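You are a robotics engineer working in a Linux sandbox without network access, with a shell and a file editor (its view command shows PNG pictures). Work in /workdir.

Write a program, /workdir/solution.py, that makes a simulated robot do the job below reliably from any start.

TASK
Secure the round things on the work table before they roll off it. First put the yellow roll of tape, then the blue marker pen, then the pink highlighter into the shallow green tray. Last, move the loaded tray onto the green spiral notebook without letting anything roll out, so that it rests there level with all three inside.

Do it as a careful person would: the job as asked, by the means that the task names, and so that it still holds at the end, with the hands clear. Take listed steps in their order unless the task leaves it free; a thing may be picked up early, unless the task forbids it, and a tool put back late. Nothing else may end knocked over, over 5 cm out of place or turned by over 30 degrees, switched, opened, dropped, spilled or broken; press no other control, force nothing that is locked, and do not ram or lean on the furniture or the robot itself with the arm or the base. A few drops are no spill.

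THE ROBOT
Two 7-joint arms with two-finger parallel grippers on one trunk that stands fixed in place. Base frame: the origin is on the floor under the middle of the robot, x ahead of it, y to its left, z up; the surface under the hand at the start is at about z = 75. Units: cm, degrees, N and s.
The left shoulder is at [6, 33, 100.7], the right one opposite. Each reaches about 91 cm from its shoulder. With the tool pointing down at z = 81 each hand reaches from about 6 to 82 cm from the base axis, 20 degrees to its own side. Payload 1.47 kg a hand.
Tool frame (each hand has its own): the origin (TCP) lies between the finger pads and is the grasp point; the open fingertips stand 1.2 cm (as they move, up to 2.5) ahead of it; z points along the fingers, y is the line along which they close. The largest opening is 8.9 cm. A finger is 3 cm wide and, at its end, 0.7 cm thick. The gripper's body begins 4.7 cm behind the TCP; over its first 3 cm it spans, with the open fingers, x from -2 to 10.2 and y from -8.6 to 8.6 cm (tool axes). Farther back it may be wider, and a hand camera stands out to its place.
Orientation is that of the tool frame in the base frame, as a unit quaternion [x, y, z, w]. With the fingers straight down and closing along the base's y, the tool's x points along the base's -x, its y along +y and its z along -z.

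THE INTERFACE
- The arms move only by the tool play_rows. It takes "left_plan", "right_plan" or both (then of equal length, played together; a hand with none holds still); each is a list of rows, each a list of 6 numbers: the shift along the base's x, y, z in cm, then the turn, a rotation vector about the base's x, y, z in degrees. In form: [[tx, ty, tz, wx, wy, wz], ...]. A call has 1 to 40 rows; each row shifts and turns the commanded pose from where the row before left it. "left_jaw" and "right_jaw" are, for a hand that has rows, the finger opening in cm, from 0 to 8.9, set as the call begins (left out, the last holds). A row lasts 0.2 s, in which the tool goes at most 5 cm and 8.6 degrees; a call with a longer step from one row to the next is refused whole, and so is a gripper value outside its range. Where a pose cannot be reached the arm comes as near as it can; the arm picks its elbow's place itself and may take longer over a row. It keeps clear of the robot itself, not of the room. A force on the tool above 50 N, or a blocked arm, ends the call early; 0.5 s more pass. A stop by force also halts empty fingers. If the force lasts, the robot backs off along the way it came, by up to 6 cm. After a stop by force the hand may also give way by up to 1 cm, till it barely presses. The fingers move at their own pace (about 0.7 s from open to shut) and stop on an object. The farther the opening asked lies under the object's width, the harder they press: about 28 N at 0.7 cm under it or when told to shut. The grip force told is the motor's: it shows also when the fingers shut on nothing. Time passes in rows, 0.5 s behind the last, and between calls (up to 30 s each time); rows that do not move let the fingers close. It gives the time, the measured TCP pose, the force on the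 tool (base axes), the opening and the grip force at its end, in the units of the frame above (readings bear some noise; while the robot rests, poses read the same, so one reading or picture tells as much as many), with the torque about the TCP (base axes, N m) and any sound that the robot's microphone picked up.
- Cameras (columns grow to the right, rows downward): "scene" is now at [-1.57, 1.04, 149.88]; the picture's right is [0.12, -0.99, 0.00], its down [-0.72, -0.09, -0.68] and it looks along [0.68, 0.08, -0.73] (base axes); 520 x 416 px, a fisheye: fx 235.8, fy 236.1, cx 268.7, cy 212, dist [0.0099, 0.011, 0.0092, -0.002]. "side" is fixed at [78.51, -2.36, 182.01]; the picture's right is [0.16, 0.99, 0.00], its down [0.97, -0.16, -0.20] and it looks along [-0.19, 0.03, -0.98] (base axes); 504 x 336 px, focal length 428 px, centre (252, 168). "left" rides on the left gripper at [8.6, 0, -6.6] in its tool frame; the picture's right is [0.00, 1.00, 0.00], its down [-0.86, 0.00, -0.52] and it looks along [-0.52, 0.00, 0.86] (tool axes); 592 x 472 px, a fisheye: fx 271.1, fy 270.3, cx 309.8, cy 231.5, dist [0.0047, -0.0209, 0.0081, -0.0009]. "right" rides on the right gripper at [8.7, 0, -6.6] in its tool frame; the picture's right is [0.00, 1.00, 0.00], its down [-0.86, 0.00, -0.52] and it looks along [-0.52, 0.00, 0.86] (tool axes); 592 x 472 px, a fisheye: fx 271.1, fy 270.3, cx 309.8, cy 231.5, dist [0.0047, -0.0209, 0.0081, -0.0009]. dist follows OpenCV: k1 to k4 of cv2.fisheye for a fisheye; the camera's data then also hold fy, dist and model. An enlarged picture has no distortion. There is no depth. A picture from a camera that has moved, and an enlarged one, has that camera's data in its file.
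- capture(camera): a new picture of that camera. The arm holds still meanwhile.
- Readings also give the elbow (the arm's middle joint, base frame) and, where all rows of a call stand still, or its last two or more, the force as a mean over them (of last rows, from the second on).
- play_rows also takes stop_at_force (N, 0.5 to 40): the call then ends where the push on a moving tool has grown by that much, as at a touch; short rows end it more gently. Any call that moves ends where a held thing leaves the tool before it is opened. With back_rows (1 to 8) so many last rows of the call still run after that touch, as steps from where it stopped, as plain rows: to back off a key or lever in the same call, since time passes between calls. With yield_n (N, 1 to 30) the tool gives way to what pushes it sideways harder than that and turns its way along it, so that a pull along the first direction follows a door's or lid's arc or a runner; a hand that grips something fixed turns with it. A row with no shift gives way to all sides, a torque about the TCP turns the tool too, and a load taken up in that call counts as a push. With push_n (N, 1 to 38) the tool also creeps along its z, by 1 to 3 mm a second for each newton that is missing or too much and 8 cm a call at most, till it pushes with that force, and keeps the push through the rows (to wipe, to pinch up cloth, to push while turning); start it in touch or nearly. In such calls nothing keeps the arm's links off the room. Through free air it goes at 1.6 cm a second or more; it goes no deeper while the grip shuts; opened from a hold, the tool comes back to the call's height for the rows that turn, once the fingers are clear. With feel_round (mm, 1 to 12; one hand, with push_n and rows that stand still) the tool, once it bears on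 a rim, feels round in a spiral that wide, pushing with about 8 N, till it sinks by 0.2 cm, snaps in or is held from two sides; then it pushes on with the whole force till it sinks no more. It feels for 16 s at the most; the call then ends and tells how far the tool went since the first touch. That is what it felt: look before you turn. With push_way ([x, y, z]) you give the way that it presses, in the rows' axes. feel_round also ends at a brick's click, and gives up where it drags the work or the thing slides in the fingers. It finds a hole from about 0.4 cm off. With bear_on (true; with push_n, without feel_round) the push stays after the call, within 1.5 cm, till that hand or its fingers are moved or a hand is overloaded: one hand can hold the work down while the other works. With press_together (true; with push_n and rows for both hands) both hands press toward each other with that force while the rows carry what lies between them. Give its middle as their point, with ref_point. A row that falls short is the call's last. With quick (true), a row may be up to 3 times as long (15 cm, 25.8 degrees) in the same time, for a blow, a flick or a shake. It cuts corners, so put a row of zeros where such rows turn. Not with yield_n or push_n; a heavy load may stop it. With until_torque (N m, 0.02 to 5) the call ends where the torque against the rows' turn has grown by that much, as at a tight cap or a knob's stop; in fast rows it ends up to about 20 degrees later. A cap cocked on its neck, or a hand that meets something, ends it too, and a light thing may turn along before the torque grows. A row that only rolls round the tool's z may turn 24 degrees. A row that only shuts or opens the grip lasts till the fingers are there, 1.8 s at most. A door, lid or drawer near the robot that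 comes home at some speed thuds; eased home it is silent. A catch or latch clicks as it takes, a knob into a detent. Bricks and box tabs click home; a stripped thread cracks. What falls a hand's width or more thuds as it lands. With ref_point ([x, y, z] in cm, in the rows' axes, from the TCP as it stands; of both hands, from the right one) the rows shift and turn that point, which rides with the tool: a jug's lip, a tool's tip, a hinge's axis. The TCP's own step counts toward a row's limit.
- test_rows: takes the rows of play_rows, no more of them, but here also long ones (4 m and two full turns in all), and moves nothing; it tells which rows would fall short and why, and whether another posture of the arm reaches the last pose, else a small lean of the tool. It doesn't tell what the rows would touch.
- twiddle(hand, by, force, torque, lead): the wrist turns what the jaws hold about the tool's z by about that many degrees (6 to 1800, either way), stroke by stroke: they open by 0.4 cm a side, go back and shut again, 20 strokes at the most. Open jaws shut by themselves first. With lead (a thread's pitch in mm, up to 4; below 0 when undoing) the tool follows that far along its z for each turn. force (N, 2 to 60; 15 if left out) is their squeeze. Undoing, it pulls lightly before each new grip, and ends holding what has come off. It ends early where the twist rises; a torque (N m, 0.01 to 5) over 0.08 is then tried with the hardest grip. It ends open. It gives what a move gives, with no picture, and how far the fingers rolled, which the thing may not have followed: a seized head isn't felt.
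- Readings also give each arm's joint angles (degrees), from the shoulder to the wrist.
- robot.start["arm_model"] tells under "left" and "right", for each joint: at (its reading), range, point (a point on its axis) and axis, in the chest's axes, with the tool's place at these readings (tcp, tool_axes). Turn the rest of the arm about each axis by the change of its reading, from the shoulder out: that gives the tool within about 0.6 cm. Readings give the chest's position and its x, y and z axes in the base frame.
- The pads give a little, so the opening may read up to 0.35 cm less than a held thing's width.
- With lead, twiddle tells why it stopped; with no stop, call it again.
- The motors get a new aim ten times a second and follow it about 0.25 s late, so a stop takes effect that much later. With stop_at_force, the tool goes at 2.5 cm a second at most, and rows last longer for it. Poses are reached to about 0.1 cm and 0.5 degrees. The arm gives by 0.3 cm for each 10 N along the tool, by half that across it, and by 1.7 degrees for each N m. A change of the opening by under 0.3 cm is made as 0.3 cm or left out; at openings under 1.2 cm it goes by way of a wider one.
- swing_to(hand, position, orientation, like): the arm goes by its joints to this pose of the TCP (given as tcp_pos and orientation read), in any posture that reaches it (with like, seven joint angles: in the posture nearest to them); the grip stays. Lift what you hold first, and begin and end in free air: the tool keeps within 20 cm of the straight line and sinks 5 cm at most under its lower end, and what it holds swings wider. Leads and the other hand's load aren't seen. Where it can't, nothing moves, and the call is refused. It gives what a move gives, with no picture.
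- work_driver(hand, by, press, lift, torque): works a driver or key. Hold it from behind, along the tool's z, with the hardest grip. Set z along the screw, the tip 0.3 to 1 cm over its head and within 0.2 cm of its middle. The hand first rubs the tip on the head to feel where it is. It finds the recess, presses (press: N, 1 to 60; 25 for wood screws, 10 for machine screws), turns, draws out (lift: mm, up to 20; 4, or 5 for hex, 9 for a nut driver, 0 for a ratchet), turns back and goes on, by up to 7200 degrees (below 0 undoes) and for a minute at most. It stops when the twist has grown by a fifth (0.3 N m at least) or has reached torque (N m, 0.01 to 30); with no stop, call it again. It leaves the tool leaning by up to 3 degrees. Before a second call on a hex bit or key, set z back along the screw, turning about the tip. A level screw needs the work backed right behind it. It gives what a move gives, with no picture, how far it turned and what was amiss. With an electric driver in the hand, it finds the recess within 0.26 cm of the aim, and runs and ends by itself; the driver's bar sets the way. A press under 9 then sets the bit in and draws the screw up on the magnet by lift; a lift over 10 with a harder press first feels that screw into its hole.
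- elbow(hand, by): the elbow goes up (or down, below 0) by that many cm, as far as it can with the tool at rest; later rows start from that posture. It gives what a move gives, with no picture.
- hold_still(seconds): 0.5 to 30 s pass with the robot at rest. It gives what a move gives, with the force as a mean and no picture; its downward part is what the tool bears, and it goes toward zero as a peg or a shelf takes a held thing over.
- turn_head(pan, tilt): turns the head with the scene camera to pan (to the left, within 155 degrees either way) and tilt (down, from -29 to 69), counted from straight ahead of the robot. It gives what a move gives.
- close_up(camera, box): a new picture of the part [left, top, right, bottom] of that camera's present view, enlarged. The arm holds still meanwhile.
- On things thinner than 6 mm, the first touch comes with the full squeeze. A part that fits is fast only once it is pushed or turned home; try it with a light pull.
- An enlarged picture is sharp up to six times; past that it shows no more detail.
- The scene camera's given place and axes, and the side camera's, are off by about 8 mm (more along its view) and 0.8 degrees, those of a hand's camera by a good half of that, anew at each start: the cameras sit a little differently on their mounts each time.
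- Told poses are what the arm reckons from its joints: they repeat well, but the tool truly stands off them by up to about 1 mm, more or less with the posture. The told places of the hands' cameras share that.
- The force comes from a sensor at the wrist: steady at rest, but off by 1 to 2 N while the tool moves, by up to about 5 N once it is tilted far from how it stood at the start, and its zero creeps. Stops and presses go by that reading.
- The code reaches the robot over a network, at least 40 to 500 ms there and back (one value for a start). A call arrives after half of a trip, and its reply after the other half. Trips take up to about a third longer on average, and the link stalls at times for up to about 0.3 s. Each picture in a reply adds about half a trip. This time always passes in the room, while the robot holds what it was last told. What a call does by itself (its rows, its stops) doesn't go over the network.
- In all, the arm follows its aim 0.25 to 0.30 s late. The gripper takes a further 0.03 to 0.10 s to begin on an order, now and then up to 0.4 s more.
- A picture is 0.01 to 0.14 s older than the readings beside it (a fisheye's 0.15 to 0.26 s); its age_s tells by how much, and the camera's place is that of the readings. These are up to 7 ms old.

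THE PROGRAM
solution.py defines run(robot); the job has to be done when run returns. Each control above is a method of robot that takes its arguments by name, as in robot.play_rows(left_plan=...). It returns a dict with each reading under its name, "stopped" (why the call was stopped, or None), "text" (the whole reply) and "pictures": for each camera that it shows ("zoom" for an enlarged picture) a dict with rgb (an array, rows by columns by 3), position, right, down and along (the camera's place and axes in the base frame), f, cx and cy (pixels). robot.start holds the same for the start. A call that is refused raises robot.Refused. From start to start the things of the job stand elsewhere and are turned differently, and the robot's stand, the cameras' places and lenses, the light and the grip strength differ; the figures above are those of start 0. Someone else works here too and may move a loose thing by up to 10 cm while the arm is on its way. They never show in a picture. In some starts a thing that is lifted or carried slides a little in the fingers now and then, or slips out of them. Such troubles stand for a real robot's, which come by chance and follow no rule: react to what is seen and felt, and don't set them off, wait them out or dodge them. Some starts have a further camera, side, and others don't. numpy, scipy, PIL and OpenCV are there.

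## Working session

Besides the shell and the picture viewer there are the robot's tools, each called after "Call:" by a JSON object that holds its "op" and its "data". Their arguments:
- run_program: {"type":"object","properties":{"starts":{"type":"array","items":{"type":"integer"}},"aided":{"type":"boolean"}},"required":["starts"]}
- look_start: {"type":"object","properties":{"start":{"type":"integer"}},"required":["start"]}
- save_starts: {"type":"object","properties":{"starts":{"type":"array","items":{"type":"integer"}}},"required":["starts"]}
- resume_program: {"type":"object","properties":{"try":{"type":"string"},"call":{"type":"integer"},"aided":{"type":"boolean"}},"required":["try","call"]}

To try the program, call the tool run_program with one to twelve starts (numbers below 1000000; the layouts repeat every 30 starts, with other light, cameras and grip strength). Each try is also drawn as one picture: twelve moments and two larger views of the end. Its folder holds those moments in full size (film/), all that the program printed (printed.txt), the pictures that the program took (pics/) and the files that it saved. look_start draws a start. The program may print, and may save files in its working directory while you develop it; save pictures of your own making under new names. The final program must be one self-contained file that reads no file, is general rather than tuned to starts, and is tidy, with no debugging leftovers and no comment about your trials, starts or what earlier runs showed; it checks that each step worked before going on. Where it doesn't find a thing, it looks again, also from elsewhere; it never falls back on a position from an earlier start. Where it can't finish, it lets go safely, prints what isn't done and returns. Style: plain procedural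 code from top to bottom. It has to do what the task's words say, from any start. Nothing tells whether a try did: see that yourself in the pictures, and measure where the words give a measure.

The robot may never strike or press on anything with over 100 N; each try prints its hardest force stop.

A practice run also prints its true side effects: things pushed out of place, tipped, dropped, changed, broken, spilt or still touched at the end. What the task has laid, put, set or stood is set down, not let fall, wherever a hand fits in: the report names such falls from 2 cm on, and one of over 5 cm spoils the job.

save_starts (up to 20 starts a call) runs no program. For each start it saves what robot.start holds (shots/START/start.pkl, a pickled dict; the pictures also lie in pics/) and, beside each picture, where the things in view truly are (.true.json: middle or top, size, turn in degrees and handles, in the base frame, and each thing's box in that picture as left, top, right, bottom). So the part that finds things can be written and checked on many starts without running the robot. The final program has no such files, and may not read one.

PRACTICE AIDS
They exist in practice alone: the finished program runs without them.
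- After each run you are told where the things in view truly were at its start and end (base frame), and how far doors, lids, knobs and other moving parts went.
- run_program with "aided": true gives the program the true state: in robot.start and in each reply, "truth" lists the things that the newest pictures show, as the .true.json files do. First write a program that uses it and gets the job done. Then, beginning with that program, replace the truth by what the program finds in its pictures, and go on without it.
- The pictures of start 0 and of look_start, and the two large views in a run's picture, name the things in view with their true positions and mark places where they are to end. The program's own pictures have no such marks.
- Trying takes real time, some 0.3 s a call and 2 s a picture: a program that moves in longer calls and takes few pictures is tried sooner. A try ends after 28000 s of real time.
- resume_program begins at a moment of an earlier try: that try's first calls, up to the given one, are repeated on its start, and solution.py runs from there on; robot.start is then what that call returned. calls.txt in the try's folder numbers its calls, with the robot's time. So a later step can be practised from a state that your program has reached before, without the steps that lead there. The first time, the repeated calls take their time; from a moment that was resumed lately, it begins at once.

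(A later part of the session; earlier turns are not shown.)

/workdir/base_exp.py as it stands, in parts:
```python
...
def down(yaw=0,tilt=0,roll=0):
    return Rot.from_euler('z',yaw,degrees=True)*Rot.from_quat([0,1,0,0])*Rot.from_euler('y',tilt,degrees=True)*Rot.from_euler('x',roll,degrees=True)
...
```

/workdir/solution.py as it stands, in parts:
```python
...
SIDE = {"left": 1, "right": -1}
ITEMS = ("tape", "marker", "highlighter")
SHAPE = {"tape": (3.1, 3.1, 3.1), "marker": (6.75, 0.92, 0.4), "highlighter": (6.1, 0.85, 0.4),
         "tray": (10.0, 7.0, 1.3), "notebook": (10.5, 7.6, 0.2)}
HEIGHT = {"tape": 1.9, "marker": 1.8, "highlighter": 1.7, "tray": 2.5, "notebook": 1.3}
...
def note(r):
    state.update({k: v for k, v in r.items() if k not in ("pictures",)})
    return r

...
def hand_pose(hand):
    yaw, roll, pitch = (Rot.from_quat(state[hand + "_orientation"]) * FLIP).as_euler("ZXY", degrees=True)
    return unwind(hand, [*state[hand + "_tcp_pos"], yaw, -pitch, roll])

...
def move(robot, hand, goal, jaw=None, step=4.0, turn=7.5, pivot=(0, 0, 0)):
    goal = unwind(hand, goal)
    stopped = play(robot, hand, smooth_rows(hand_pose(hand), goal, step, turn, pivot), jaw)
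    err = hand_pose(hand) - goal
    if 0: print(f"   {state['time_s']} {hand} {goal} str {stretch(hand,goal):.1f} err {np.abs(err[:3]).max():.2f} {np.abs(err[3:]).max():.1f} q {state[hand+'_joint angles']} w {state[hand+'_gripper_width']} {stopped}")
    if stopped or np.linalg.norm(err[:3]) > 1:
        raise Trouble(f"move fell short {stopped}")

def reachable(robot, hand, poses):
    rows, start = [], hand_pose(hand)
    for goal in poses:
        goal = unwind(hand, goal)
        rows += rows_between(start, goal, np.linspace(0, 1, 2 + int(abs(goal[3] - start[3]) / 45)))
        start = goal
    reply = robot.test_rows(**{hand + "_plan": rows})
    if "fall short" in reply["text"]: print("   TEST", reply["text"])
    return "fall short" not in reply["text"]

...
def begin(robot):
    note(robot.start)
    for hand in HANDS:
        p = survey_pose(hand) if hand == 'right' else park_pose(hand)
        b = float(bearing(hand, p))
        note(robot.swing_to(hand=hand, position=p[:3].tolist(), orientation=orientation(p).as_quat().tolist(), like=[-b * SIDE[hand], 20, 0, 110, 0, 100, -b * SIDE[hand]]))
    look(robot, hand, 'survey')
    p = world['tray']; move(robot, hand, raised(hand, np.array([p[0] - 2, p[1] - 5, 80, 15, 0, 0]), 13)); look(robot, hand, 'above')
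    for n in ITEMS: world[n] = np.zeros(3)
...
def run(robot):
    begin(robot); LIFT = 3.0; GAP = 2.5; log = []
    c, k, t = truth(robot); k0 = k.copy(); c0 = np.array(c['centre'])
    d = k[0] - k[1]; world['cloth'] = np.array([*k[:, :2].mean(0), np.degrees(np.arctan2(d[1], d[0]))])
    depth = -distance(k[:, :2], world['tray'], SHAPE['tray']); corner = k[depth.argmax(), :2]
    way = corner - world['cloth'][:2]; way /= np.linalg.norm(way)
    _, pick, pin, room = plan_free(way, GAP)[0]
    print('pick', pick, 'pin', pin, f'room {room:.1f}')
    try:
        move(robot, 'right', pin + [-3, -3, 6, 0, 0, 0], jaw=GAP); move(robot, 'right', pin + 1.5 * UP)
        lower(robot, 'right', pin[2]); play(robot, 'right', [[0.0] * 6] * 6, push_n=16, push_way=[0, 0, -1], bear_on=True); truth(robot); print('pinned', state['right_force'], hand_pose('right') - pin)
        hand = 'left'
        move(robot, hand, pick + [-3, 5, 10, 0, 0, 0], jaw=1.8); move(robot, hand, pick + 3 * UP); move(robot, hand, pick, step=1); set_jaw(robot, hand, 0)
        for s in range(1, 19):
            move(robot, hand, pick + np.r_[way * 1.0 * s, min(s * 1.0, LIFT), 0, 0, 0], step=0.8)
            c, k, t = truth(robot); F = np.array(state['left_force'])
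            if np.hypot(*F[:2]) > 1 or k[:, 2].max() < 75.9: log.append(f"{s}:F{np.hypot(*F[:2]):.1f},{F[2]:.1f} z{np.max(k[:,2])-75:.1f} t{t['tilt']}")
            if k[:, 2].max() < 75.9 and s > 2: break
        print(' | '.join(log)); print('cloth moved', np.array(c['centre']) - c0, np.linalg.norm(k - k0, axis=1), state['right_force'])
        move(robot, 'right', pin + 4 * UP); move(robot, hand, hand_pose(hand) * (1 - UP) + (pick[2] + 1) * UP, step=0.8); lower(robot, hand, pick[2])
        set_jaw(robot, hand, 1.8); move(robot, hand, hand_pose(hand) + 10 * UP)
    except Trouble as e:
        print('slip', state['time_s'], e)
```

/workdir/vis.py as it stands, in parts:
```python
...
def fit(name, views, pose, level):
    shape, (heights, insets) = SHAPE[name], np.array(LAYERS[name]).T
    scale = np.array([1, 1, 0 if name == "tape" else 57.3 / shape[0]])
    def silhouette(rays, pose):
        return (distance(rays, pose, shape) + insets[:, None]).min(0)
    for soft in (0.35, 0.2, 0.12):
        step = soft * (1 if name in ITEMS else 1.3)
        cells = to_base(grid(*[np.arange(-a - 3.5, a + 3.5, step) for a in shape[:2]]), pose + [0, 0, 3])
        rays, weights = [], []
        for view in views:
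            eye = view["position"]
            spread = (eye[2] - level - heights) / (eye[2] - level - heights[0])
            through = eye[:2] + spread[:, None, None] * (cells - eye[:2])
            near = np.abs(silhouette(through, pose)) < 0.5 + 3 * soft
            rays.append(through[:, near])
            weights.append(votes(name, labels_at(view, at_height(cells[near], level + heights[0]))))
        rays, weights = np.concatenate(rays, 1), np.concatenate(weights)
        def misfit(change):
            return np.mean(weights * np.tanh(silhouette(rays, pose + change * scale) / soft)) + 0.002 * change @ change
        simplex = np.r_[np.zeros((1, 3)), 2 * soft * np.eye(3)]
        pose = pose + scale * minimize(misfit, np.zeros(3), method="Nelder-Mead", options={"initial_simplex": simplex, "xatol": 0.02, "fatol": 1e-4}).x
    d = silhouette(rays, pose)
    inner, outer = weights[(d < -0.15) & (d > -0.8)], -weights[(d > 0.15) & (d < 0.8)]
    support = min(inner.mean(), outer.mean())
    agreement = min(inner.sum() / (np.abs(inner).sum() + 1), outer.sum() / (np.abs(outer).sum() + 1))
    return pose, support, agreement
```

View /workdir/v/a.jpg

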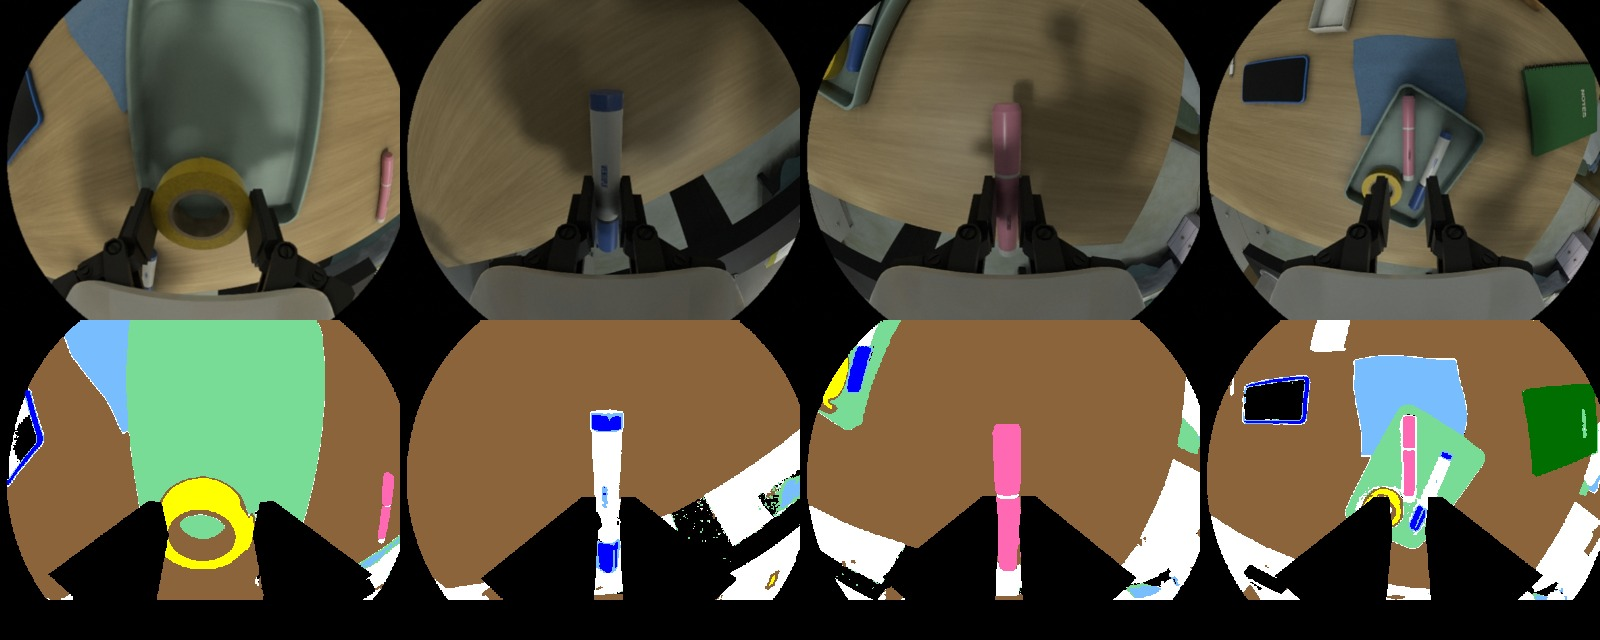

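```bash
cd /workdir && cat > main.py <<'E'
"""Put the tape, the marker and the highlighter into the tray, then set the tray on the notebook.

Things are found by colour and outline in the hand cameras' pictures, and looked at again before every touch.
A thing's pose is (x, y, yaw). A hand's pose is (x, y, z, yaw, tilt, roll): at (yaw, 0, 0) the fingers point down
and the camera stands toward yaw; tilt swings the fingers toward the camera's side. Units: cm, degrees, N.
"""
import itertools

import cv2
import numpy as np
from scipy.optimize import minimize
from scipy.spatial.transform import Rotation

HANDS = ("left", "right")
SIDE = {"left": 1, "right": -1}
OTHER = {"left": "right", "right": "left"}
ITEMS = ("tape", "marker", "highlighter")

# Heights, and outlines as (half length, half width, corner radius).
TABLE = 75.0
TRAY_FLOOR, TRAY_RIM, TRAY_WALL, NOTEBOOK_TOP = 0.5, 2.5, 0.4, 1.3
SHAPE = {"tape": (3.1, 3.1, 3.1), "marker": (6.75, 0.92, 0.4), "highlighter": (6.1, 0.85, 0.4),
         "tray": (10.0, 7.0, 1.3), "notebook": (10.5, 7.6, 0.2), "cloth": (7.25, 7.25, 0.1)}
TRAY_INSIDE = (9.6, 6.6, 0.9)
# The slices (height, inset) that make up a thing's silhouette, the middle one first.
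SLICES = {"tape": [(0.95, 0), (0.1, 0), (1.85, 0)], "marker": [(0.9, 0), (0.26, 0.26), (1.54, 0.26)],
          "highlighter": [(0.85, 0), (0.25, 0.25), (1.45, 0.25)], "tray": [(1.5, 0), (0.6, 0), (2.45, 0)],
          "notebook": [(1.3, 0)], "cloth": [(0.1, 0)]}
# A packing in the tray's frame that leaves room for the fingers, also at the middle of both long walls.
SLOTS = {"tape": (5.3, -2.5, 0), "marker": (-0.1, 3.2, 9), "highlighter": (-3.0, -2.0, 29)}

# Colours as (log red/green, log blue/green), measured against the gripper's white housing.
COLOURS = {"yellow": (0.17, -1.0), "pink": (0.42, 0.13), "blue": (-0.3, 0.48), "white": (0.0, -0.01),
           "mint": (-0.14, -0.05), "green": (-0.52, -0.48), "sky": (-0.2, 0.2), "wood": (0.1, -0.31)}
LABEL = {colour: i for i, colour in enumerate(["unseen", "dark", *COLOURS])}
PAINT = {"tape": "yellow", "marker": "blue", "highlighter": "pink", "tray": "mint", "notebook": "green",
         "cloth": "sky"}
MARKER_CAP_FROM = 1.3

CAMERA = np.array([8.65, 0, -6.65])
# Balls (x, y, z, radius) in the tool frame that stand in for the hand and the wrist.
HAND_BALLS = np.array([(0, 0, -2, 3), (0, 3, -6.5, 3.2), (0, -3, -6.5, 3.2), (7, 0, -7.5, 3.5),
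                       (0, 0, -12, 5), (0, 0, -18, 5), (0, 0, -24, 6)])
# Places to survey the table from: x, distance to the hand's own side, z, tilt.
OUTLOOKS = ((59, 25, 118, 13), (48, 42, 112, 18), (62, 19, 108, 22))
WIDE_OPEN = 8.9
TIP_GAP = 0.3
CARRY = 3.8
FINGERS_DOWN = Rotation.from_quat([1, 0, 0, 0])
UP = np.array([0, 0, 1.0, 0, 0, 0])

readings = {}  # the robot's latest readings
cameras = {}   # hand: calibration of its camera
world = {}     # thing: pose
held = {}      # what is being carried, and how
bumps = []     # spots where the fingers ran into something


class Trouble(Exception):
    """A step did not go as planned."""


# ---------------------------------------------------------------- geometry on the table

def wrap(angle, period=360):
    return (angle + period / 2) % period - period / 2


def grid(*axes):
    return np.stack(np.meshgrid(*axes, indexing="ij"), -1).reshape(-1, len(axes)).astype(float)


def square(centre, reach, step):
    steps = step * np.arange(-int(reach / step), int(reach / step) + 1)
    return centre[:2] + grid(steps, steps).reshape(len(steps), len(steps), 2)


def with_last(points, value):
    return np.concatenate([points, np.broadcast_to(np.asarray(value)[..., None], points.shape[:-1] + (1,))], -1)


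def to_base(points, pose):
    c, s = np.cos(np.radians(pose[..., 2])), np.sin(np.radians(pose[..., 2]))
    u, v = points[..., 0], points[..., 1]
    return np.stack([pose[..., 0] + c * u - s * v, pose[..., 1] + s * u + c * v], -1)


def to_local(points, pose):
    c, s = np.cos(np.radians(pose[..., 2])), np.sin(np.radians(pose[..., 2]))
    x, y = points[..., 0] - pose[..., 0], points[..., 1] - pose[..., 1]
    return np.stack([c * x + s * y, c * y - s * x], -1)


def compose(frame, local):
    return with_last(to_base(local, frame), frame[..., 2] + local[..., 2])


def relative(pose, frame):
    return with_last(to_local(pose, frame), pose[..., 2] - frame[..., 2])


def apart(a, b):
    return np.linalg.norm(a[..., :2] - b[..., :2], axis=-1)


def distance(points, pose, shape):
    """Signed distance of points from an outline, below zero inside it."""
    q = np.abs(to_local(points, pose)) - [shape[0] - shape[2], shape[1] - shape[2]]
    return np.linalg.norm(np.maximum(q, 0), axis=-1) + np.minimum(q.max(-1), 0) - shape[2]


def outline(name):
    a, b, _ = SHAPE[name]
    if name == "tape":
        angles = np.linspace(0, 2 * np.pi, 20, endpoint=False)
        return a * np.c_[np.cos(angles), np.sin(angles)]
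    return np.r_[grid(np.linspace(-a, a, 11), [-b, b]), grid([-a, a], np.arange(1.5 - b, b - 1, 1.5))]


def finger_outline(opening):
    return grid([-1.5, 0, 1.5], [-opening / 2 - 0.7, -opening / 2, opening / 2, opening / 2 + 0.7])


def gap(name, pose, other):
    """The least distance from a thing at this pose (or these poses) to another thing."""
    return distance(to_base(outline(name), pose[..., None, :]), world[other], SHAPE[other]).min(-1)


def in_tray(name, pose=None):
    points = to_base(outline(name), world[name] if pose is None else pose)
    return distance(points, world["tray"], TRAY_INSIDE).max() < 0.7


def on_notebook():
    return apart(world["tray"], world["notebook"]) < 2.2


def on_cloth():
    return "cloth" in world and gap("cloth", world["cloth"], "tray") < -0.2


def level(name, pose):
    """The height at which a thing lies if it is at this pose."""
    if held.get("name") == name:
        return hand_pose(held["hand"])[2] - held["drop"]
    if name in ITEMS and "tray" in world and gap(name, pose, "tray") < -0.5:
        return level("tray", world["tray"]) + (TRAY_FLOOR if in_tray(name, pose) else 1.5)
    if name not in ("notebook", "cloth") and "notebook" in world:
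        outside = distance(pose, world["notebook"], SHAPE["notebook"])
        if gap(name, pose, "notebook") < -1:
            return TABLE + NOTEBOOK_TOP * (1 if outside < 0 else 0.5)
    return TABLE


def set_pose(name, pose):
    """Record a thing's pose; what lies in the tray goes along with it."""
    if name == "tray" and name in world:
        for item in ITEMS:
            if item in world and item != held.get("name") and in_tray(item):
                world[item] = compose(pose, relative(world[item], world["tray"]))
    world[name] = pose


# ---------------------------------------------------------------- the arms

def shoulder(hand):
    return np.array([6, 33 * SIDE[hand], 100.7])


def bearing(hand, point):
    way = point[..., :2] - shoulder(hand)[:2]
    return np.degrees(np.arctan2(way[..., 1], way[..., 0]))


def unwind(hand, pose):
    """The same pose with its yaw counted from the arm's own direction, which keeps the wrist from winding up."""
    pose = np.array(pose, float)
    pose[..., 3] = bearing(hand, pose) + wrap(pose[..., 3] - bearing(hand, pose))
    return pose


def orientation(pose):
    return Rotation.from_euler("ZXY", pose[..., [3, 5, 4]] * [1, 1, -1], degrees=True) * FINGERS_DOWN


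def hand_pose(hand):
    turn = Rotation.from_quat(readings[hand + "_orientation"]) * FINGERS_DOWN
    yaw, roll, pitch = turn.as_euler("ZXY", degrees=True)
    return unwind(hand, [*readings[hand + "_tcp_pos"], yaw, -pitch, roll])


def tip_ahead(opening):
    return np.interp(opening, [0, 1.8, 3, 4.5, 6, 7.2, 8.9], [2.42, 2.49, 2.46, 2.35, 2.1, 1.8, 1.25])


def tip_spot(hand):
    """Where the fingertips are over the table, as (x, y, yaw)."""
    pose = hand_pose(hand)
    tips = pose[:3] + orientation(pose).apply([0, 0, tip_ahead(readings[hand + "_gripper_width"])])
    return np.array([tips[0], tips[1], pose[3]])


def tool_poses(spots, height, tilt, roll, opening):
    """Hand poses with the fingertips at these spots and their lowest corner at this height."""
    poses = np.zeros(spots.shape[:-1] + (6,))
    poses[..., [0, 1, 3]] = spots
    poses[..., 2] = height + 1.5 * np.sin(np.radians(abs(tilt))) + (opening / 2 + 0.7) * np.sin(np.radians(abs(roll)))
    poses[..., 4:] = tilt, roll
    poses[..., :3] -= orientation(poses).apply([0, 0, tip_ahead(opening)])
    return poses


def stretch(hand, pose):
    """The distance from shoulder to wrist that a pose needs; the straight arm gives 64.9."""
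    axis = orientation(pose).apply([0, 0, 1])
    way = pose[..., :3] - 24.7 * axis - shoulder(hand)
    along = (way * axis).sum(-1)
    across = np.linalg.norm(way - along[..., None] * axis, axis=-1)
    return np.hypot(along, across - 7.6)


def strain(hand, pose):
    """How awkward it is to work at a pose and lift from it; infinite out of reach."""
    reach = stretch(hand, pose + CARRY * UP)
    twist = np.abs(wrap(pose[..., 3] - bearing(hand, pose)))
    cost = 0.15 * np.maximum(reach - 60, 0) + 0.2 * (twist / 90) ** 2 + np.abs(pose[..., 4:]) @ [0.012, 0.03]
    return np.where((reach < 64) & (twist < 150), cost, np.inf)


def within_reach(hand, pose):
    pose = np.array(pose, float)
    while stretch(hand, pose) > 63 and apart(pose, shoulder(hand)) > 20:
        pose[:2] -= 0.5 * (pose[:2] - shoulder(hand)[:2]) / apart(pose, shoulder(hand))
    return pose


def hand_balls(poses):
    return poses[..., None, :3] + HAND_BALLS[:, :3] @ np.swapaxes(orientation(poses).as_matrix(), -1, -2)


def room_between(poses, other_pose):
    """The clearance between one hand at each of these poses and the other hand."""
    spans = np.linalg.norm(hand_balls(poses)[..., None, :] - hand_balls(other_pose), axis=-1)
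    return (spans - HAND_BALLS[:, 3, None] - HAND_BALLS[:, 3]).min((-1, -2))


def rows_between(start, goal, parts, pivot=(0, 0, 0)):
    """Rows that carry the pivot (in the tool frame) along a straight line."""
    poses = start + parts[:, None] * (goal - start)
    turns = orientation(poses)
    arms = turns.apply(pivot)
    places = poses[:, :3] + arms[0] + parts[:, None] * (arms[-1] - arms[0]) - arms
    return np.c_[np.diff(places, axis=0), (turns[1:] * turns[:-1].inv()).as_rotvec(degrees=True)]


def note(reply):
    readings.update({key: value for key, value in reply.items() if key.startswith(HANDS)})
    return reply


def play(robot, hand, rows, jaw=None, **options):
    """Play rows; tells why they were stopped, if they were."""
    if jaw is not None:
        options[hand + "_jaw"] = float(jaw)
    for first in range(0, len(rows), 40):
        reply = note(robot.play_rows(**{hand + "_plan": rows[first:first + 40].tolist()}, **options))
        if reply["stopped"]:
            return reply["stopped"]
    return None


def move(robot, hand, goal, jaw=None, step=4.0, turn=7.5, pivot=(0, 0, 0)):
    """Go straight to a pose, easing in and out, with at most this step and turn in a row."""
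    start, goal = hand_pose(hand), unwind(hand, goal)
    if jaw is None and np.abs(goal - start).max() < 0.05:
        return
    fine = rows_between(start, goal, np.linspace(0, 1, 21), pivot)
    count = 3 + int(20 * (np.linalg.norm(fine.reshape(-1, 2, 3), axis=2) / [step, turn]).max())
    pace = np.minimum(np.minimum(np.arange(1, count + 1), np.arange(count, 0, -1)), 3)
    stopped = play(robot, hand, rows_between(start, goal, np.r_[0, np.cumsum(pace)] / pace.sum(), pivot), jaw)
    if held.get("hand") == hand and readings[hand + "_gripper_width"] < held["least_width"]:
        raise Trouble(f"the {held['name']} slipped out of the fingers")
    miss = hand_pose(hand) - goal
    if stopped or np.linalg.norm(miss[:3]) > 1 or np.abs(wrap(miss[3:])).max() > 4:
        raise Trouble(f"the {hand} hand did not get where it should ({stopped or 'out of reach'})")


def reachable(robot, hand, poses):
    rows, start = [], hand_pose(hand)
    for pose in poses:
        goal = unwind(hand, pose)
        rows += rows_between(start, goal, np.linspace(0, 1, 3 + int(abs(goal[3] - start[3]) / 60))).tolist()
        start = goal
    try:
        return "fall short" not in robot.test_rows(**{hand + "_plan": rows})["text"]
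    except robot.Refused:
        return False


def set_jaw(robot, hand, opening):
    play(robot, hand, np.zeros((4, 6)), min(opening, WIDE_OPEN))
    return readings[hand + "_gripper_width"]


def lower(robot, hand, z):
    """Sink until something is touched, as expected at height z; tells how much higher that was."""
    quick = max(0, int((hand_pose(hand)[2] - z - 0.6) / 0.25))
    play(robot, hand, np.outer([-0.25] * quick + [-0.12] * 26, UP), stop_at_force=3.5)
    return hand_pose(hand)[2] - z


def rise(robot, hand):
    """Take an empty hand straight up from the table, if it is near it."""
    for height, step in ((TABLE + 9, 1.5), (TABLE + 18, 3.0)):
        pose = hand_pose(hand)
        if pose[2] < height - 1:
            goal = within_reach(hand, pose + (height - pose[2]) * UP)
            try:
                move(robot, hand, goal, step=step)
            except Trouble:
                move(robot, hand, goal, step=step)


def swing(robot, hand, pose):
    """Go to a pose in free air with the elbow up and the forearm untwisted."""
    turn = -SIDE[hand] * float(bearing(hand, pose))
    note(robot.swing_to(hand=hand, position=pose[:3].tolist(), orientation=orientation(pose).as_quat().tolist(),
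                        like=[turn, 20, 0, 110, 0, 100, turn]))


def travel(robot, hand, pose):
    """Take an empty hand to a pose high over the table, and open it."""
    rise(robot, hand)
    if np.abs(hand_pose(hand) - unwind(hand, pose)).max() < 1 and readings[hand + "_gripper_width"] > 8.5:
        return
    try:
        move(robot, hand, pose, jaw=WIDE_OPEN)
    except Trouble:
        swing(robot, hand, pose)


def outlook(hand, number=0):
    x, y, z, tilt = OUTLOOKS[number]
    return np.array([x, SIDE[hand] * y, z, 0, tilt, 0], float)


def park(robot, hand):
    travel(robot, hand, np.array([48, 46 * SIDE[hand], 108, 0, 0, 0], float))


# ---------------------------------------------------------------- pictures

def project(view, points):
    """The pixels of base-frame points in a fisheye picture."""
    q = (points - view["position"]) @ np.array([view["right"], view["down"], view["along"]]).T
    radius = np.hypot(q[..., 0], q[..., 1]) + 1e-9
    angle = np.minimum(np.arctan2(radius, q[..., 2]), 1.6)
    bent = angle * np.polyval([*view["dist"][::-1], 1], angle ** 2) / radius
    return q[..., :2] * bent[..., None] * [view["f"], view["fy"]] + [view["cx"], view["cy"]]


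def sample(image, view, points, method=cv2.INTER_NEAREST):
    """What an image of this view shows at base-frame points."""
    pixels = project(view, points).reshape(-1, 2).astype(np.float32)
    padded = np.r_[pixels, np.zeros((1000 - len(pixels) % 1000, 2), np.float32)].reshape(-1, 1000, 2)
    values = cv2.remap(image, padded, None, method).reshape((-1,) + image.shape[2:])
    return values[:len(pixels)].reshape(points.shape[:-1] + image.shape[2:])


def from_tool(hand, points):
    return points @ Rotation.from_quat(readings[hand + "_orientation"]).as_matrix().T + readings[hand + "_tcp_pos"]


def smoothed(picture):
    return cv2.GaussianBlur(picture["rgb"].astype(np.float32), (0, 0), 0.8)


def tint(rgb):
    return np.log((rgb[..., [0, 2]] + 2) / (rgb[..., [1]] + 2))


def mount_error(hand, pictures):
    """How far the camera sits off its told place (tool axes), from where it sees the dark fingertips."""
    brightness = np.log(np.clip(np.max([smoothed(picture).mean(2) for picture in pictures], 0), 25, 90))
    opening = readings[hand + "_gripper_width"]
    y, z = opening / 2, tip_ahead(opening) - 0.3
    edges = np.array([(1.5, y + t, z, 0, 0, 1) for t in np.linspace(0.1, 0.6, 6)]
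                     + [(1.5, y + 0.7, z - t, 0, 1, 0) for t in np.linspace(0.2, 1.4, 6)]
                     + [(t, y, z, 0, -1, 0) for t in np.linspace(-1.2, 1.2, 6)])
    points, outward = np.hsplit(np.r_[edges, edges * [1, -1, 1, 1, -1, 1]], 2)
    error = np.zeros(3)
    for step, count in ((0.12, 15), (0.03, 6)):
        errors = error + grid(*[step * np.arange(-count, count + 1)] * 3)
        beside, within = (sample(brightness, pictures[-1], from_tool(hand, points + off * outward - errors[:, None]),
                                 cv2.INTER_LINEAR) for off in (step + 0.05, -step - 0.05))
        contrast = (beside - within).mean(1)
        error = errors[contrast.argmax()]
    return error if contrast.max() > 0.3 else np.zeros(3)


def calibrate(robot, hand):
    """Measure a hand camera's place, what white looks like in it, and the colour of the table."""
    pictures = []
    for lean in (27, 0):
        move(robot, hand, outlook(hand) + [0, 0, 0, 0, lean, 0], jaw=WIDE_OPEN)
        pictures.append(note(robot.capture(camera=hand))["pictures"][hand])
    rgb = smoothed(pictures[-1])
    housing = np.r_[rgb[-17:, 170:220], rgb[-17:, 400:450]].reshape(-1, 3)
    white = tint(np.median(housing[housing.sum(1) >= np.median(housing.sum(1))], 0))
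    patch = with_last(grid(np.arange(47, 70), np.arange(-22, 23) + 8 * SIDE[hand]), TABLE)
    seen = sample(tint(rgb), pictures[-1], patch) - white
    wood = np.median(seen[apart(seen, np.array(COLOURS["wood"])).argsort()[:len(seen) * 3 // 5]], 0)
    cameras[hand] = {"error": mount_error(hand, pictures), "white": white, "wood": wood}


def make_view(hand, picture):
    """A picture with its camera's true place and a colour label for every pixel."""
    camera, rgb = cameras[hand], smoothed(picture)
    view = dict(picture, position=picture["position"] + from_tool(hand, camera["error"]) - readings[hand + "_tcp_pos"])
    tints = tint(rgb) - camera["white"]
    shaded_wood = 0.65 * camera["wood"]
    palette = np.array([*dict(COLOURS, wood=camera["wood"]).values(), shaded_wood], np.float32)
    nearest = np.linalg.norm(tints[:, :, None] - palette, axis=-1).argmin(-1)
    labels = np.minimum(nearest + LABEL["dark"] + 1, LABEL["wood"]).astype(np.uint8)
    light = rgb.max(2) / np.median(rgb[100:280, 130:490].max(2))
    labels[(light < 0.15) | ((light < 0.33) & (np.linalg.norm(tints, axis=2) < 0.1))] = LABEL["dark"]
    rows, columns = np.indices(labels.shape)
    labels[(np.hypot(columns - view["cx"], rows - view["cy"]) > 290) | (rows > len(labels) - 65)] = LABEL["unseen"]
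    opening = readings[hand + "_gripper_width"]
    for side, part in itertools.product((-1, 1), (((-0.1, 0.9), (1.7, 1.6), (4, 1.8)), ((3.5, 2.4), (6.5, 5.5)))):
        corners = [(x, side * (opening / 2 + out), tip_ahead(opening) - back)
                   for back, thickness in part for x in (-1.6, 1.6) for out in (0, thickness)]
        hull = cv2.convexHull(project(view, from_tool(hand, np.array(corners))).round().astype(np.int32))
        cv2.fillConvexPoly(labels, hull, LABEL["unseen"])
    view["labels"] = labels
    return view


def look(robot, hand):
    return make_view(hand, note(robot.capture(camera=hand))["pictures"][hand])


def labels_at(view, points, height):
    return sample(view["labels"], view, with_last(points, height))


def votes(name, labels):
    """For each label: 1 if it speaks for the thing, -1 if against, 0 if it may be something that hides it."""
    table = np.full(len(LABEL), -1.0)
    hiding = ["white"] if name in ITEMS else ["yellow", "pink", "blue", "white", "mint"]
    table[[LABEL[colour] for colour in ["unseen", "dark", *hiding]]] = 0
    table[LABEL[PAINT[name]]] = 1
    if name == "marker":
        table[[LABEL["white"], LABEL["sky"]]] = 0.6, 0
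    return table[labels]


def search(name, view, centre, reach):
    """The pose near a centre at which a thing's pattern fits a view best, roughly."""
    step, shape = 0.4, SHAPE[name]
    band = max(1.0, 0.35 * shape[1])
    size = np.hypot(*shape[:2]) + band + 0.8
    cells, pattern = square(centre, reach + size, step), square(np.zeros(2), size, step)
    labels = labels_at(view, cells, TABLE + 0.5 + SLICES[name][0][0])
    best_score, best = -np.inf, None
    for yaw in np.arange(0, {"tape": 1, "cloth": 90, "marker": 360}.get(name, 180), 7.5):
        turned = np.array([0, 0, yaw])
        edge = distance(pattern, turned, shape)
        inner, outer = (edge < 0) & (edge > -band), (edge > 0.4) & (edge < band + 0.4)
        parts = [(PAINT[name], inner)]
        if name == "marker":
            cap = to_local(pattern, turned)[..., 0] > MARKER_CAP_FROM
            parts = [("blue", inner & cap), ("white", inner & ~cap)]
        score = np.prod([np.maximum(cv2.filter2D((labels == LABEL[colour]).astype(np.float32), -1,
                                                 part / part.sum() - 0.8 * outer / outer.sum(),
                                                 borderType=cv2.BORDER_CONSTANT), 0) for colour, part in parts], 0)
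        score[np.abs(cells - centre[:2]).max(-1) > reach] = -1
        if score.max() > best_score:
            best_score, best = score.max(), np.r_[cells.reshape(-1, 2)[score.argmax()], yaw]
    return best


def fit(name, view, pose):
    """Refine a pose on the thing's silhouette; also tells what shares of the outline are right and wrong."""
    shape, eye = SHAPE[name], view["position"]
    heights, insets = np.array(SLICES[name]).T
    scale = np.array([1, 1, 0 if name == "tape" else 57.3 / shape[0]])
    for blur in (0.35, 0.2, 0.12):
        slices = level(name, pose) + heights
        cells = to_base(grid(*[np.arange(-half - 3.5, half + 3.5, blur) for half in shape[:2]]), pose + [0, 0, 3])
        rays = eye[:2] + ((eye[2] - slices) / (eye[2] - slices[0]))[:, None, None] * (cells - eye[:2])
        near = np.abs((distance(rays, pose, shape) + insets[:, None]).min(0)) < 0.5 + 3 * blur
        rays, weights = rays[:, near], votes(name, labels_at(view, cells[near], slices[0]))

        def misfit(change):
            edge = (distance(rays, pose + scale * change, shape) + insets[:, None]).min(0)
            return np.mean(weights * np.tanh(edge / blur)) + 0.002 * change @ change

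        simplex = np.r_[np.zeros((1, 3)), 2 * blur * np.eye(3)]
        pose = pose + scale * minimize(misfit, np.zeros(3), method="Nelder-Mead",
                                       options={"initial_simplex": simplex, "xatol": 0.02, "fatol": 1e-4}).x
    edge = (distance(rays, pose, shape) + insets[:, None]).min(0)
    inner, outer = weights[(edge < -0.15) & (edge > -0.8)], weights[(edge > 0.15) & (edge < 0.8)]
    right = min(np.mean(inner > 0), np.mean(outer < 0))
    wrong = max(np.mean(inner < 0), np.mean(outer == 1))
    if name == "marker" and not 0.08 < np.mean(inner == 1) < 0.7:
        right = 0
    return pose, right, wrong


def locate(name, views, centre, reach):
    """Look for a thing where it was and round a centre, and record its pose; tells whether it was found."""
    finds = []
    for view in views:
        guesses = [(search(name, view, centre, reach), 0.0)] + ([(world[name], 0.15)] if name in world else [])
        for guess, trust in guesses:
            pose, right, wrong = fit(name, view, guess)
            if right - wrong + trust > 0.35 and wrong < 0.4 * right:
                finds.append((right - wrong + trust - 0.005 * apart(pose, view["position"]), pose))
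    if finds:
        pose = max(finds, key=lambda find: find[0])[1]
        if name in world:
            pose[2] = world[name][2] + (0 if name == "tape" else wrap(pose[2] - world[name][2], 180))
        set_pose(name, pose)
    return bool(finds)


def track(name, view):
    """Find a thing again near where it was; tells how far its ends have moved."""
    before = world[name]
    if not locate(name, [view], before, 14):
        raise Trouble(f"the {name} is not where it was")
    return apart(world[name], before) + SHAPE[name][0] * np.radians(abs(world[name][2] - before[2]))


def survey(robot):
    """Find all the things from high above, going on to other outlooks while one is missing."""
    missing, views = ["notebook", "tray", *ITEMS], []
    for number in range(len(OUTLOOKS)):
        for hand in sorted(HANDS, key=lambda hand: SIDE[hand] * hand_pose(hand)[1]):
            travel(robot, hand, outlook(hand, number))
        views += [look(robot, hand) for hand in HANDS]
        missing = [name for name in missing if not locate(name, views[-2:], np.array([60, 0]), 62)]
        if "notebook" in missing and "tray" not in missing and "notebook" in world and on_notebook():
            missing.remove("notebook")
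        if not missing:
            locate("cloth", views, world["tray"], 25)
            return views
    raise Trouble("cannot see the " + " or the ".join(missing))


def look_over(robot, hand, name):
    """Bring a camera over a thing, follow it if it has moved, and give the view."""
    park(robot, OTHER[hand])
    height = 21 if name in ITEMS else 27
    for _ in range(3):
        yaw = bearing(hand, world[name])
        for tilt in (10, 20, 30, 40):
            pose = np.array([0, 0, 0, yaw, tilt, 0], float)
            eye = to_base(np.array([-height * np.tan(np.radians(tilt - 13)), 0]), np.r_[world[name][:2], yaw])
            pose[:3] = np.r_[eye, TABLE + height] - orientation(pose).apply(CAMERA)
            if stretch(hand, pose) < 62:
                break
        travel(robot, hand, within_reach(hand, pose))
        view = look(robot, hand)
        if track(name, view) < 4:
            break
    return view


def inspect_tray(robot):
    """Measure the tray, what is in it, and what it stands on."""
    loaded = [name for name in ITEMS if gap(name, world[name], "tray") < 0]
    hand = min(HANDS, key=lambda hand: apart(world["tray"], shoulder(hand))
               + 0.5 * apart(world["tray"], hand_pose(hand)))
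    view = look_over(robot, hand, "tray")
    for name in loaded:
        track(name, view)
    for name in ("notebook", "cloth"):
        if name not in world or gap("tray", world["tray"], name) < 3:
            locate(name, [view], world["tray"], 20)


def obstacles(views, centre, reach, step, ignored):
    """The points round a centre where there is something other than bare table or the ignored things."""
    cells = square(centre, reach, step).reshape(-1, 2)
    labels = np.array([labels_at(view, cells, TABLE + 1) for view in views])
    bare = np.isin(labels, [LABEL["wood"], LABEL["mint"]]).any(0) | (labels == LABEL["unseen"]).all(0)
    for name in ("cloth", *ignored):
        if name in world:
            edge = distance(cells, world[name], SHAPE[name])
            bare |= (edge < 0.6) & ((edge > -0.6) | (name != "tray"))
    if "tray" not in ignored:
        edge = distance(cells, world["tray"], SHAPE["tray"])
        bare &= (edge > 0) | (edge < -TRAY_WALL)
    return cells[~bare]


# ---------------------------------------------------------------- taking and putting down

def crowding(spots, opening, points):
    """How badly fingers that come down at each spot would run into these points."""
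    local = np.abs(to_local(points, spots[:, None]))
    room = distance(local, np.array([0, opening / 2 + 0.35, 0]), (1.5, 0.35, 0))
    cost = 0.15 * np.maximum(0.5 - room, 0).sum(1)
    for bump in bumps:
        cost += 2 * ((apart(spots, bump) < 1.2) & (np.abs(wrap(spots[:, 2] - bump[2], 180)) < 15))
    return cost


def grip_width(name):
    return TRAY_WALL if name == "tray" else 2 * SHAPE[name][1]


def grip_pose(name, grip, tilt):
    """The hand's pose for a grip that is given in the thing's own frame."""
    floor = level(name, world[name]) + (TRAY_FLOOR if name == "tray" else 0)
    return tool_poses(compose(world[name], grip), floor + TIP_GAP, tilt, 0, grip_width(name))


def grip_options(name, points):
    """All the grips on a thing, each with its best opening and its cost."""
    if name == "tape":
        grips = grid([0], [0], np.arange(0, 360, 10))
    else:
        sides = [0] if name in ITEMS else np.array([-1, 1]) * (SHAPE["tray"][1] - TRAY_WALL / 2)
        reach = 4 if name in ITEMS else 7
        grips = grid(np.arange(-reach, reach + 1), sides, [0, 180])
    spares = np.array([1.8, 1.2, 0.8] if name in ITEMS else [1.4, 1.0, 0.7])
    costs = np.array([crowding(compose(world[name], grips), grip_width(name) + spare, points) + 0.6 * (1.8 - spare)
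                      for spare in spares])
    return grips, grip_width(name) + spares[costs.argmin(0)], costs.min(0) + 0.04 * grips[:, 0] ** 2


def take(robot, hand, name, grip, tilt, opening):
    """Take a last look from just above, feel down to what the thing lies on, grip it and lift it."""
    width = grip_width(name)
    move(robot, hand, grip_pose(name, grip, tilt) + CARRY * UP, jaw=opening)
    if track(name, look(robot, hand)) > 2:
        raise Trouble(f"the {name} has moved")
    pose = grip_pose(name, grip, tilt)
    move(robot, hand, pose + 3.2 * UP)
    back_off = TIP_GAP + (tip_ahead(width) - tip_ahead(opening)) * np.cos(np.radians(tilt))
    if lower(robot, hand, pose[2] - back_off) > 0.9:
        bumps.append(tip_spot(hand))
        raise Trouble(f"the fingers met something above the {name}")
    move(robot, hand, hand_pose(hand) + back_off * UP)
    reached = set_jaw(robot, hand, max(width - 0.9, 0))
    if not max(width - 0.55, 0.2) < reached < width + 0.5:
        set_jaw(robot, hand, opening)
        raise Trouble(f"the fingers did not close on the {name}")
    home = hand_pose(hand)
    held.update(drop=home[2] - level(name, world[name]), hand=hand, name=name, home=home,
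                least_width=max(width - 0.65, 0.2), offset=relative(world[name], tip_spot(hand)))
    move(robot, hand, home + (CARRY if name in ITEMS else 3.3) * UP, step=1.2 if name in ITEMS else 0.8)


def release(robot):
    hand, name = held["hand"], held["name"]
    set_pose(name, compose(tip_spot(hand), held["offset"]))
    held.clear()
    set_jaw(robot, hand, grip_width(name) + 0.9)
    rise(robot, hand)


def set_down(robot, pose):
    """Lower what is held to a pose by touch, and let go of it there."""
    hand, name = held["hand"], held["name"]
    if lower(robot, hand, pose[2]) > 1.4 and name in ITEMS:
        raise Trouble(f"the {name} came down on top of something")
    release(robot)


def let_go(robot):
    """After a mishap: put what is still held back where it came from, and lift both hands."""
    if held:
        hand, home = held["hand"], held["home"]
        try:
            move(robot, hand, hand_pose(hand) + (home[2] + 3.3 - hand_pose(hand)[2]) * UP, step=1)
            move(robot, hand, home + 3.3 * UP, step=1.6, turn=4)
        except (Trouble, robot.Refused):
            pass
        if readings[hand + "_gripper_width"] > held["least_width"]:
            lower(robot, hand, home[2])
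        release(robot)
    for hand in HANDS:
        rise(robot, hand)


# ---------------------------------------------------------------- an item into the tray

def slots():
    """The mirror image of the packing that suits what is in the tray, else the one handiest for the tape."""
    packings = [{name: compose(world["tray"], np.array(slot) * [a, b, a * b]) for name, slot in SLOTS.items()}
                for a, b in itertools.product((-1, 1), (-1, 1))]
    return min(packings, key=lambda packing: 0.01 * apart(packing["tape"], shoulder("left"))
               + sum(apart(packing[name], world[name]) for name in ITEMS if in_tray(name) and name != held.get("name")))


def tray_places(name, offset):
    """Spots for the fingertips that put an item held at this offset into the tray, with their costs."""
    turns = np.arange(-90, 90, 15 if name == "tape" else 5)
    poses = compose(world["tray"], grid(np.arange(-6.3, 6.4, 0.3), np.arange(-5.1, 5.2, 0.3), turns))
    poses = poses[distance(to_base(outline(name), poses[:, None]), world["tray"], TRAY_INSIDE).max(1) < -0.1]
    poses = np.r_[poses, poses + [0, 0, 180]]
    spots = compose(poses, relative(np.zeros(3), offset))
    body = to_base(outline(name), poses[:, None])
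    points = np.concatenate([body, to_base(finger_outline(grip_width(name) + 0.3), spots[:, None])], 1)
    room, room_later, packing = -distance(points, world["tray"], TRAY_INSIDE).max(1), 1.0, slots()
    for other in ITEMS:
        if other != name and in_tray(other):
            room = np.minimum(room, distance(points, world[other], SHAPE[other]).min(1))
        elif other != name:
            room_later = np.minimum(room_later, distance(body, packing[other], SHAPE[other]).min(1))
    astray = apart(poses, packing[name]) + (name != "tape") * np.abs(wrap(poses[:, 2] - packing[name][2], 180)) / 10
    costs = np.where(room > 0, 3 * np.maximum(0.7 - room, 0) + 0.5 * (1 - room_later) + 0.15 * astray, np.inf)
    best = costs.argsort()[:3000]
    return spots[best], costs[best]


def table_places(name, offset, hand, views):
    """Spots on the bare table, handy for the other hand, for an item that this one cannot take to the tray."""
    points = obstacles(views, np.array([55, 0]), 40, 1.0, [name])
    centres = grid(np.arange(40, 72, 2), np.arange(-30, 31, 2))
    room = np.minimum(apart(centres[:, None], points).min(1), distance(centres, world["tray"], SHAPE["tray"]))
    costs = 2 * np.maximum(SHAPE[name][0] + 3 - room, 0) + 0.05 * apart(centres, shoulder(OTHER[hand]))
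    poses = np.concatenate([with_last(centres, yaw) for yaw in (0, 180)])
    return compose(poses, relative(np.zeros(3), offset)), np.tile(costs, 2)


def placings(hand, name, places, floor, tilt):
    """The best hand pose for each lean of the wrist and each way round, as (cost, pose), cheapest first."""
    spots, costs = places
    options = []
    for roll in (0,) if name == "tape" else (0, -10, 10, -20, 20):
        poses = unwind(hand, tool_poses(spots, floor + TIP_GAP, tilt, roll, grip_width(name)))
        total = costs + strain(hand, poses)
        if held:
            total += 0.02 * apart(poses, hand_pose(hand)) + np.abs(poses[:, 3:] - hand_pose(hand)[3:]) @ [1e-3, 0, 3e-3]
        for half in (np.cos(np.radians(poses[:, 3] - poses[total.argmin(), 3])) > 0) == [[True], [False]]:
            if np.isfinite(total[half]).any():
                options.append((total[half].min(), poses[half][total[half].argmin()]))
    return sorted(options, key=lambda option: option[0])


def item_plans(name, hands, points, places, floor):
    """Ways to take an item and put it at one of the places: (cost, hand, grip, tilt, opening, pose to put it)."""
    grips, openings, costs = grip_options(name, points)
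    plans = []
    for hand, tilt in itertools.product(hands, (0, 10, 20, 30, 40)):
        total = costs + strain(hand, grip_pose(name, grips, tilt))
        options = placings(hand, name, places, floor, tilt) if np.isfinite(total.min()) else []
        for i, (cost, pose) in itertools.product(total.argsort()[:3], options[:2]):
            if np.isfinite(total[i]):
                plans.append((total[i] + cost, hand, grips[i], tilt, openings[i], pose))
    return sorted(plans, key=lambda plan: plan[0])


def take_item(robot, hand, name, places, floor):
    view = look_over(robot, hand, name)
    points = obstacles([view], world[name], 8, 0.25, [name])
    for _, _, grip, tilt, opening, place in item_plans(name, [hand], points, places, floor)[:20]:
        pick = grip_pose(name, grip, tilt)
        if reachable(robot, hand, [pick + CARRY * UP, pick, pick + CARRY * UP, place + CARRY * UP, place]):
            take(robot, hand, name, grip, tilt, opening)
            return tilt
    raise Trouble(f"the {hand} hand cannot reach the {name}")


def carry_item(robot, places, floor, tilt):
    """Carry the held item to just above the best of the places; gives the pose that puts it down."""
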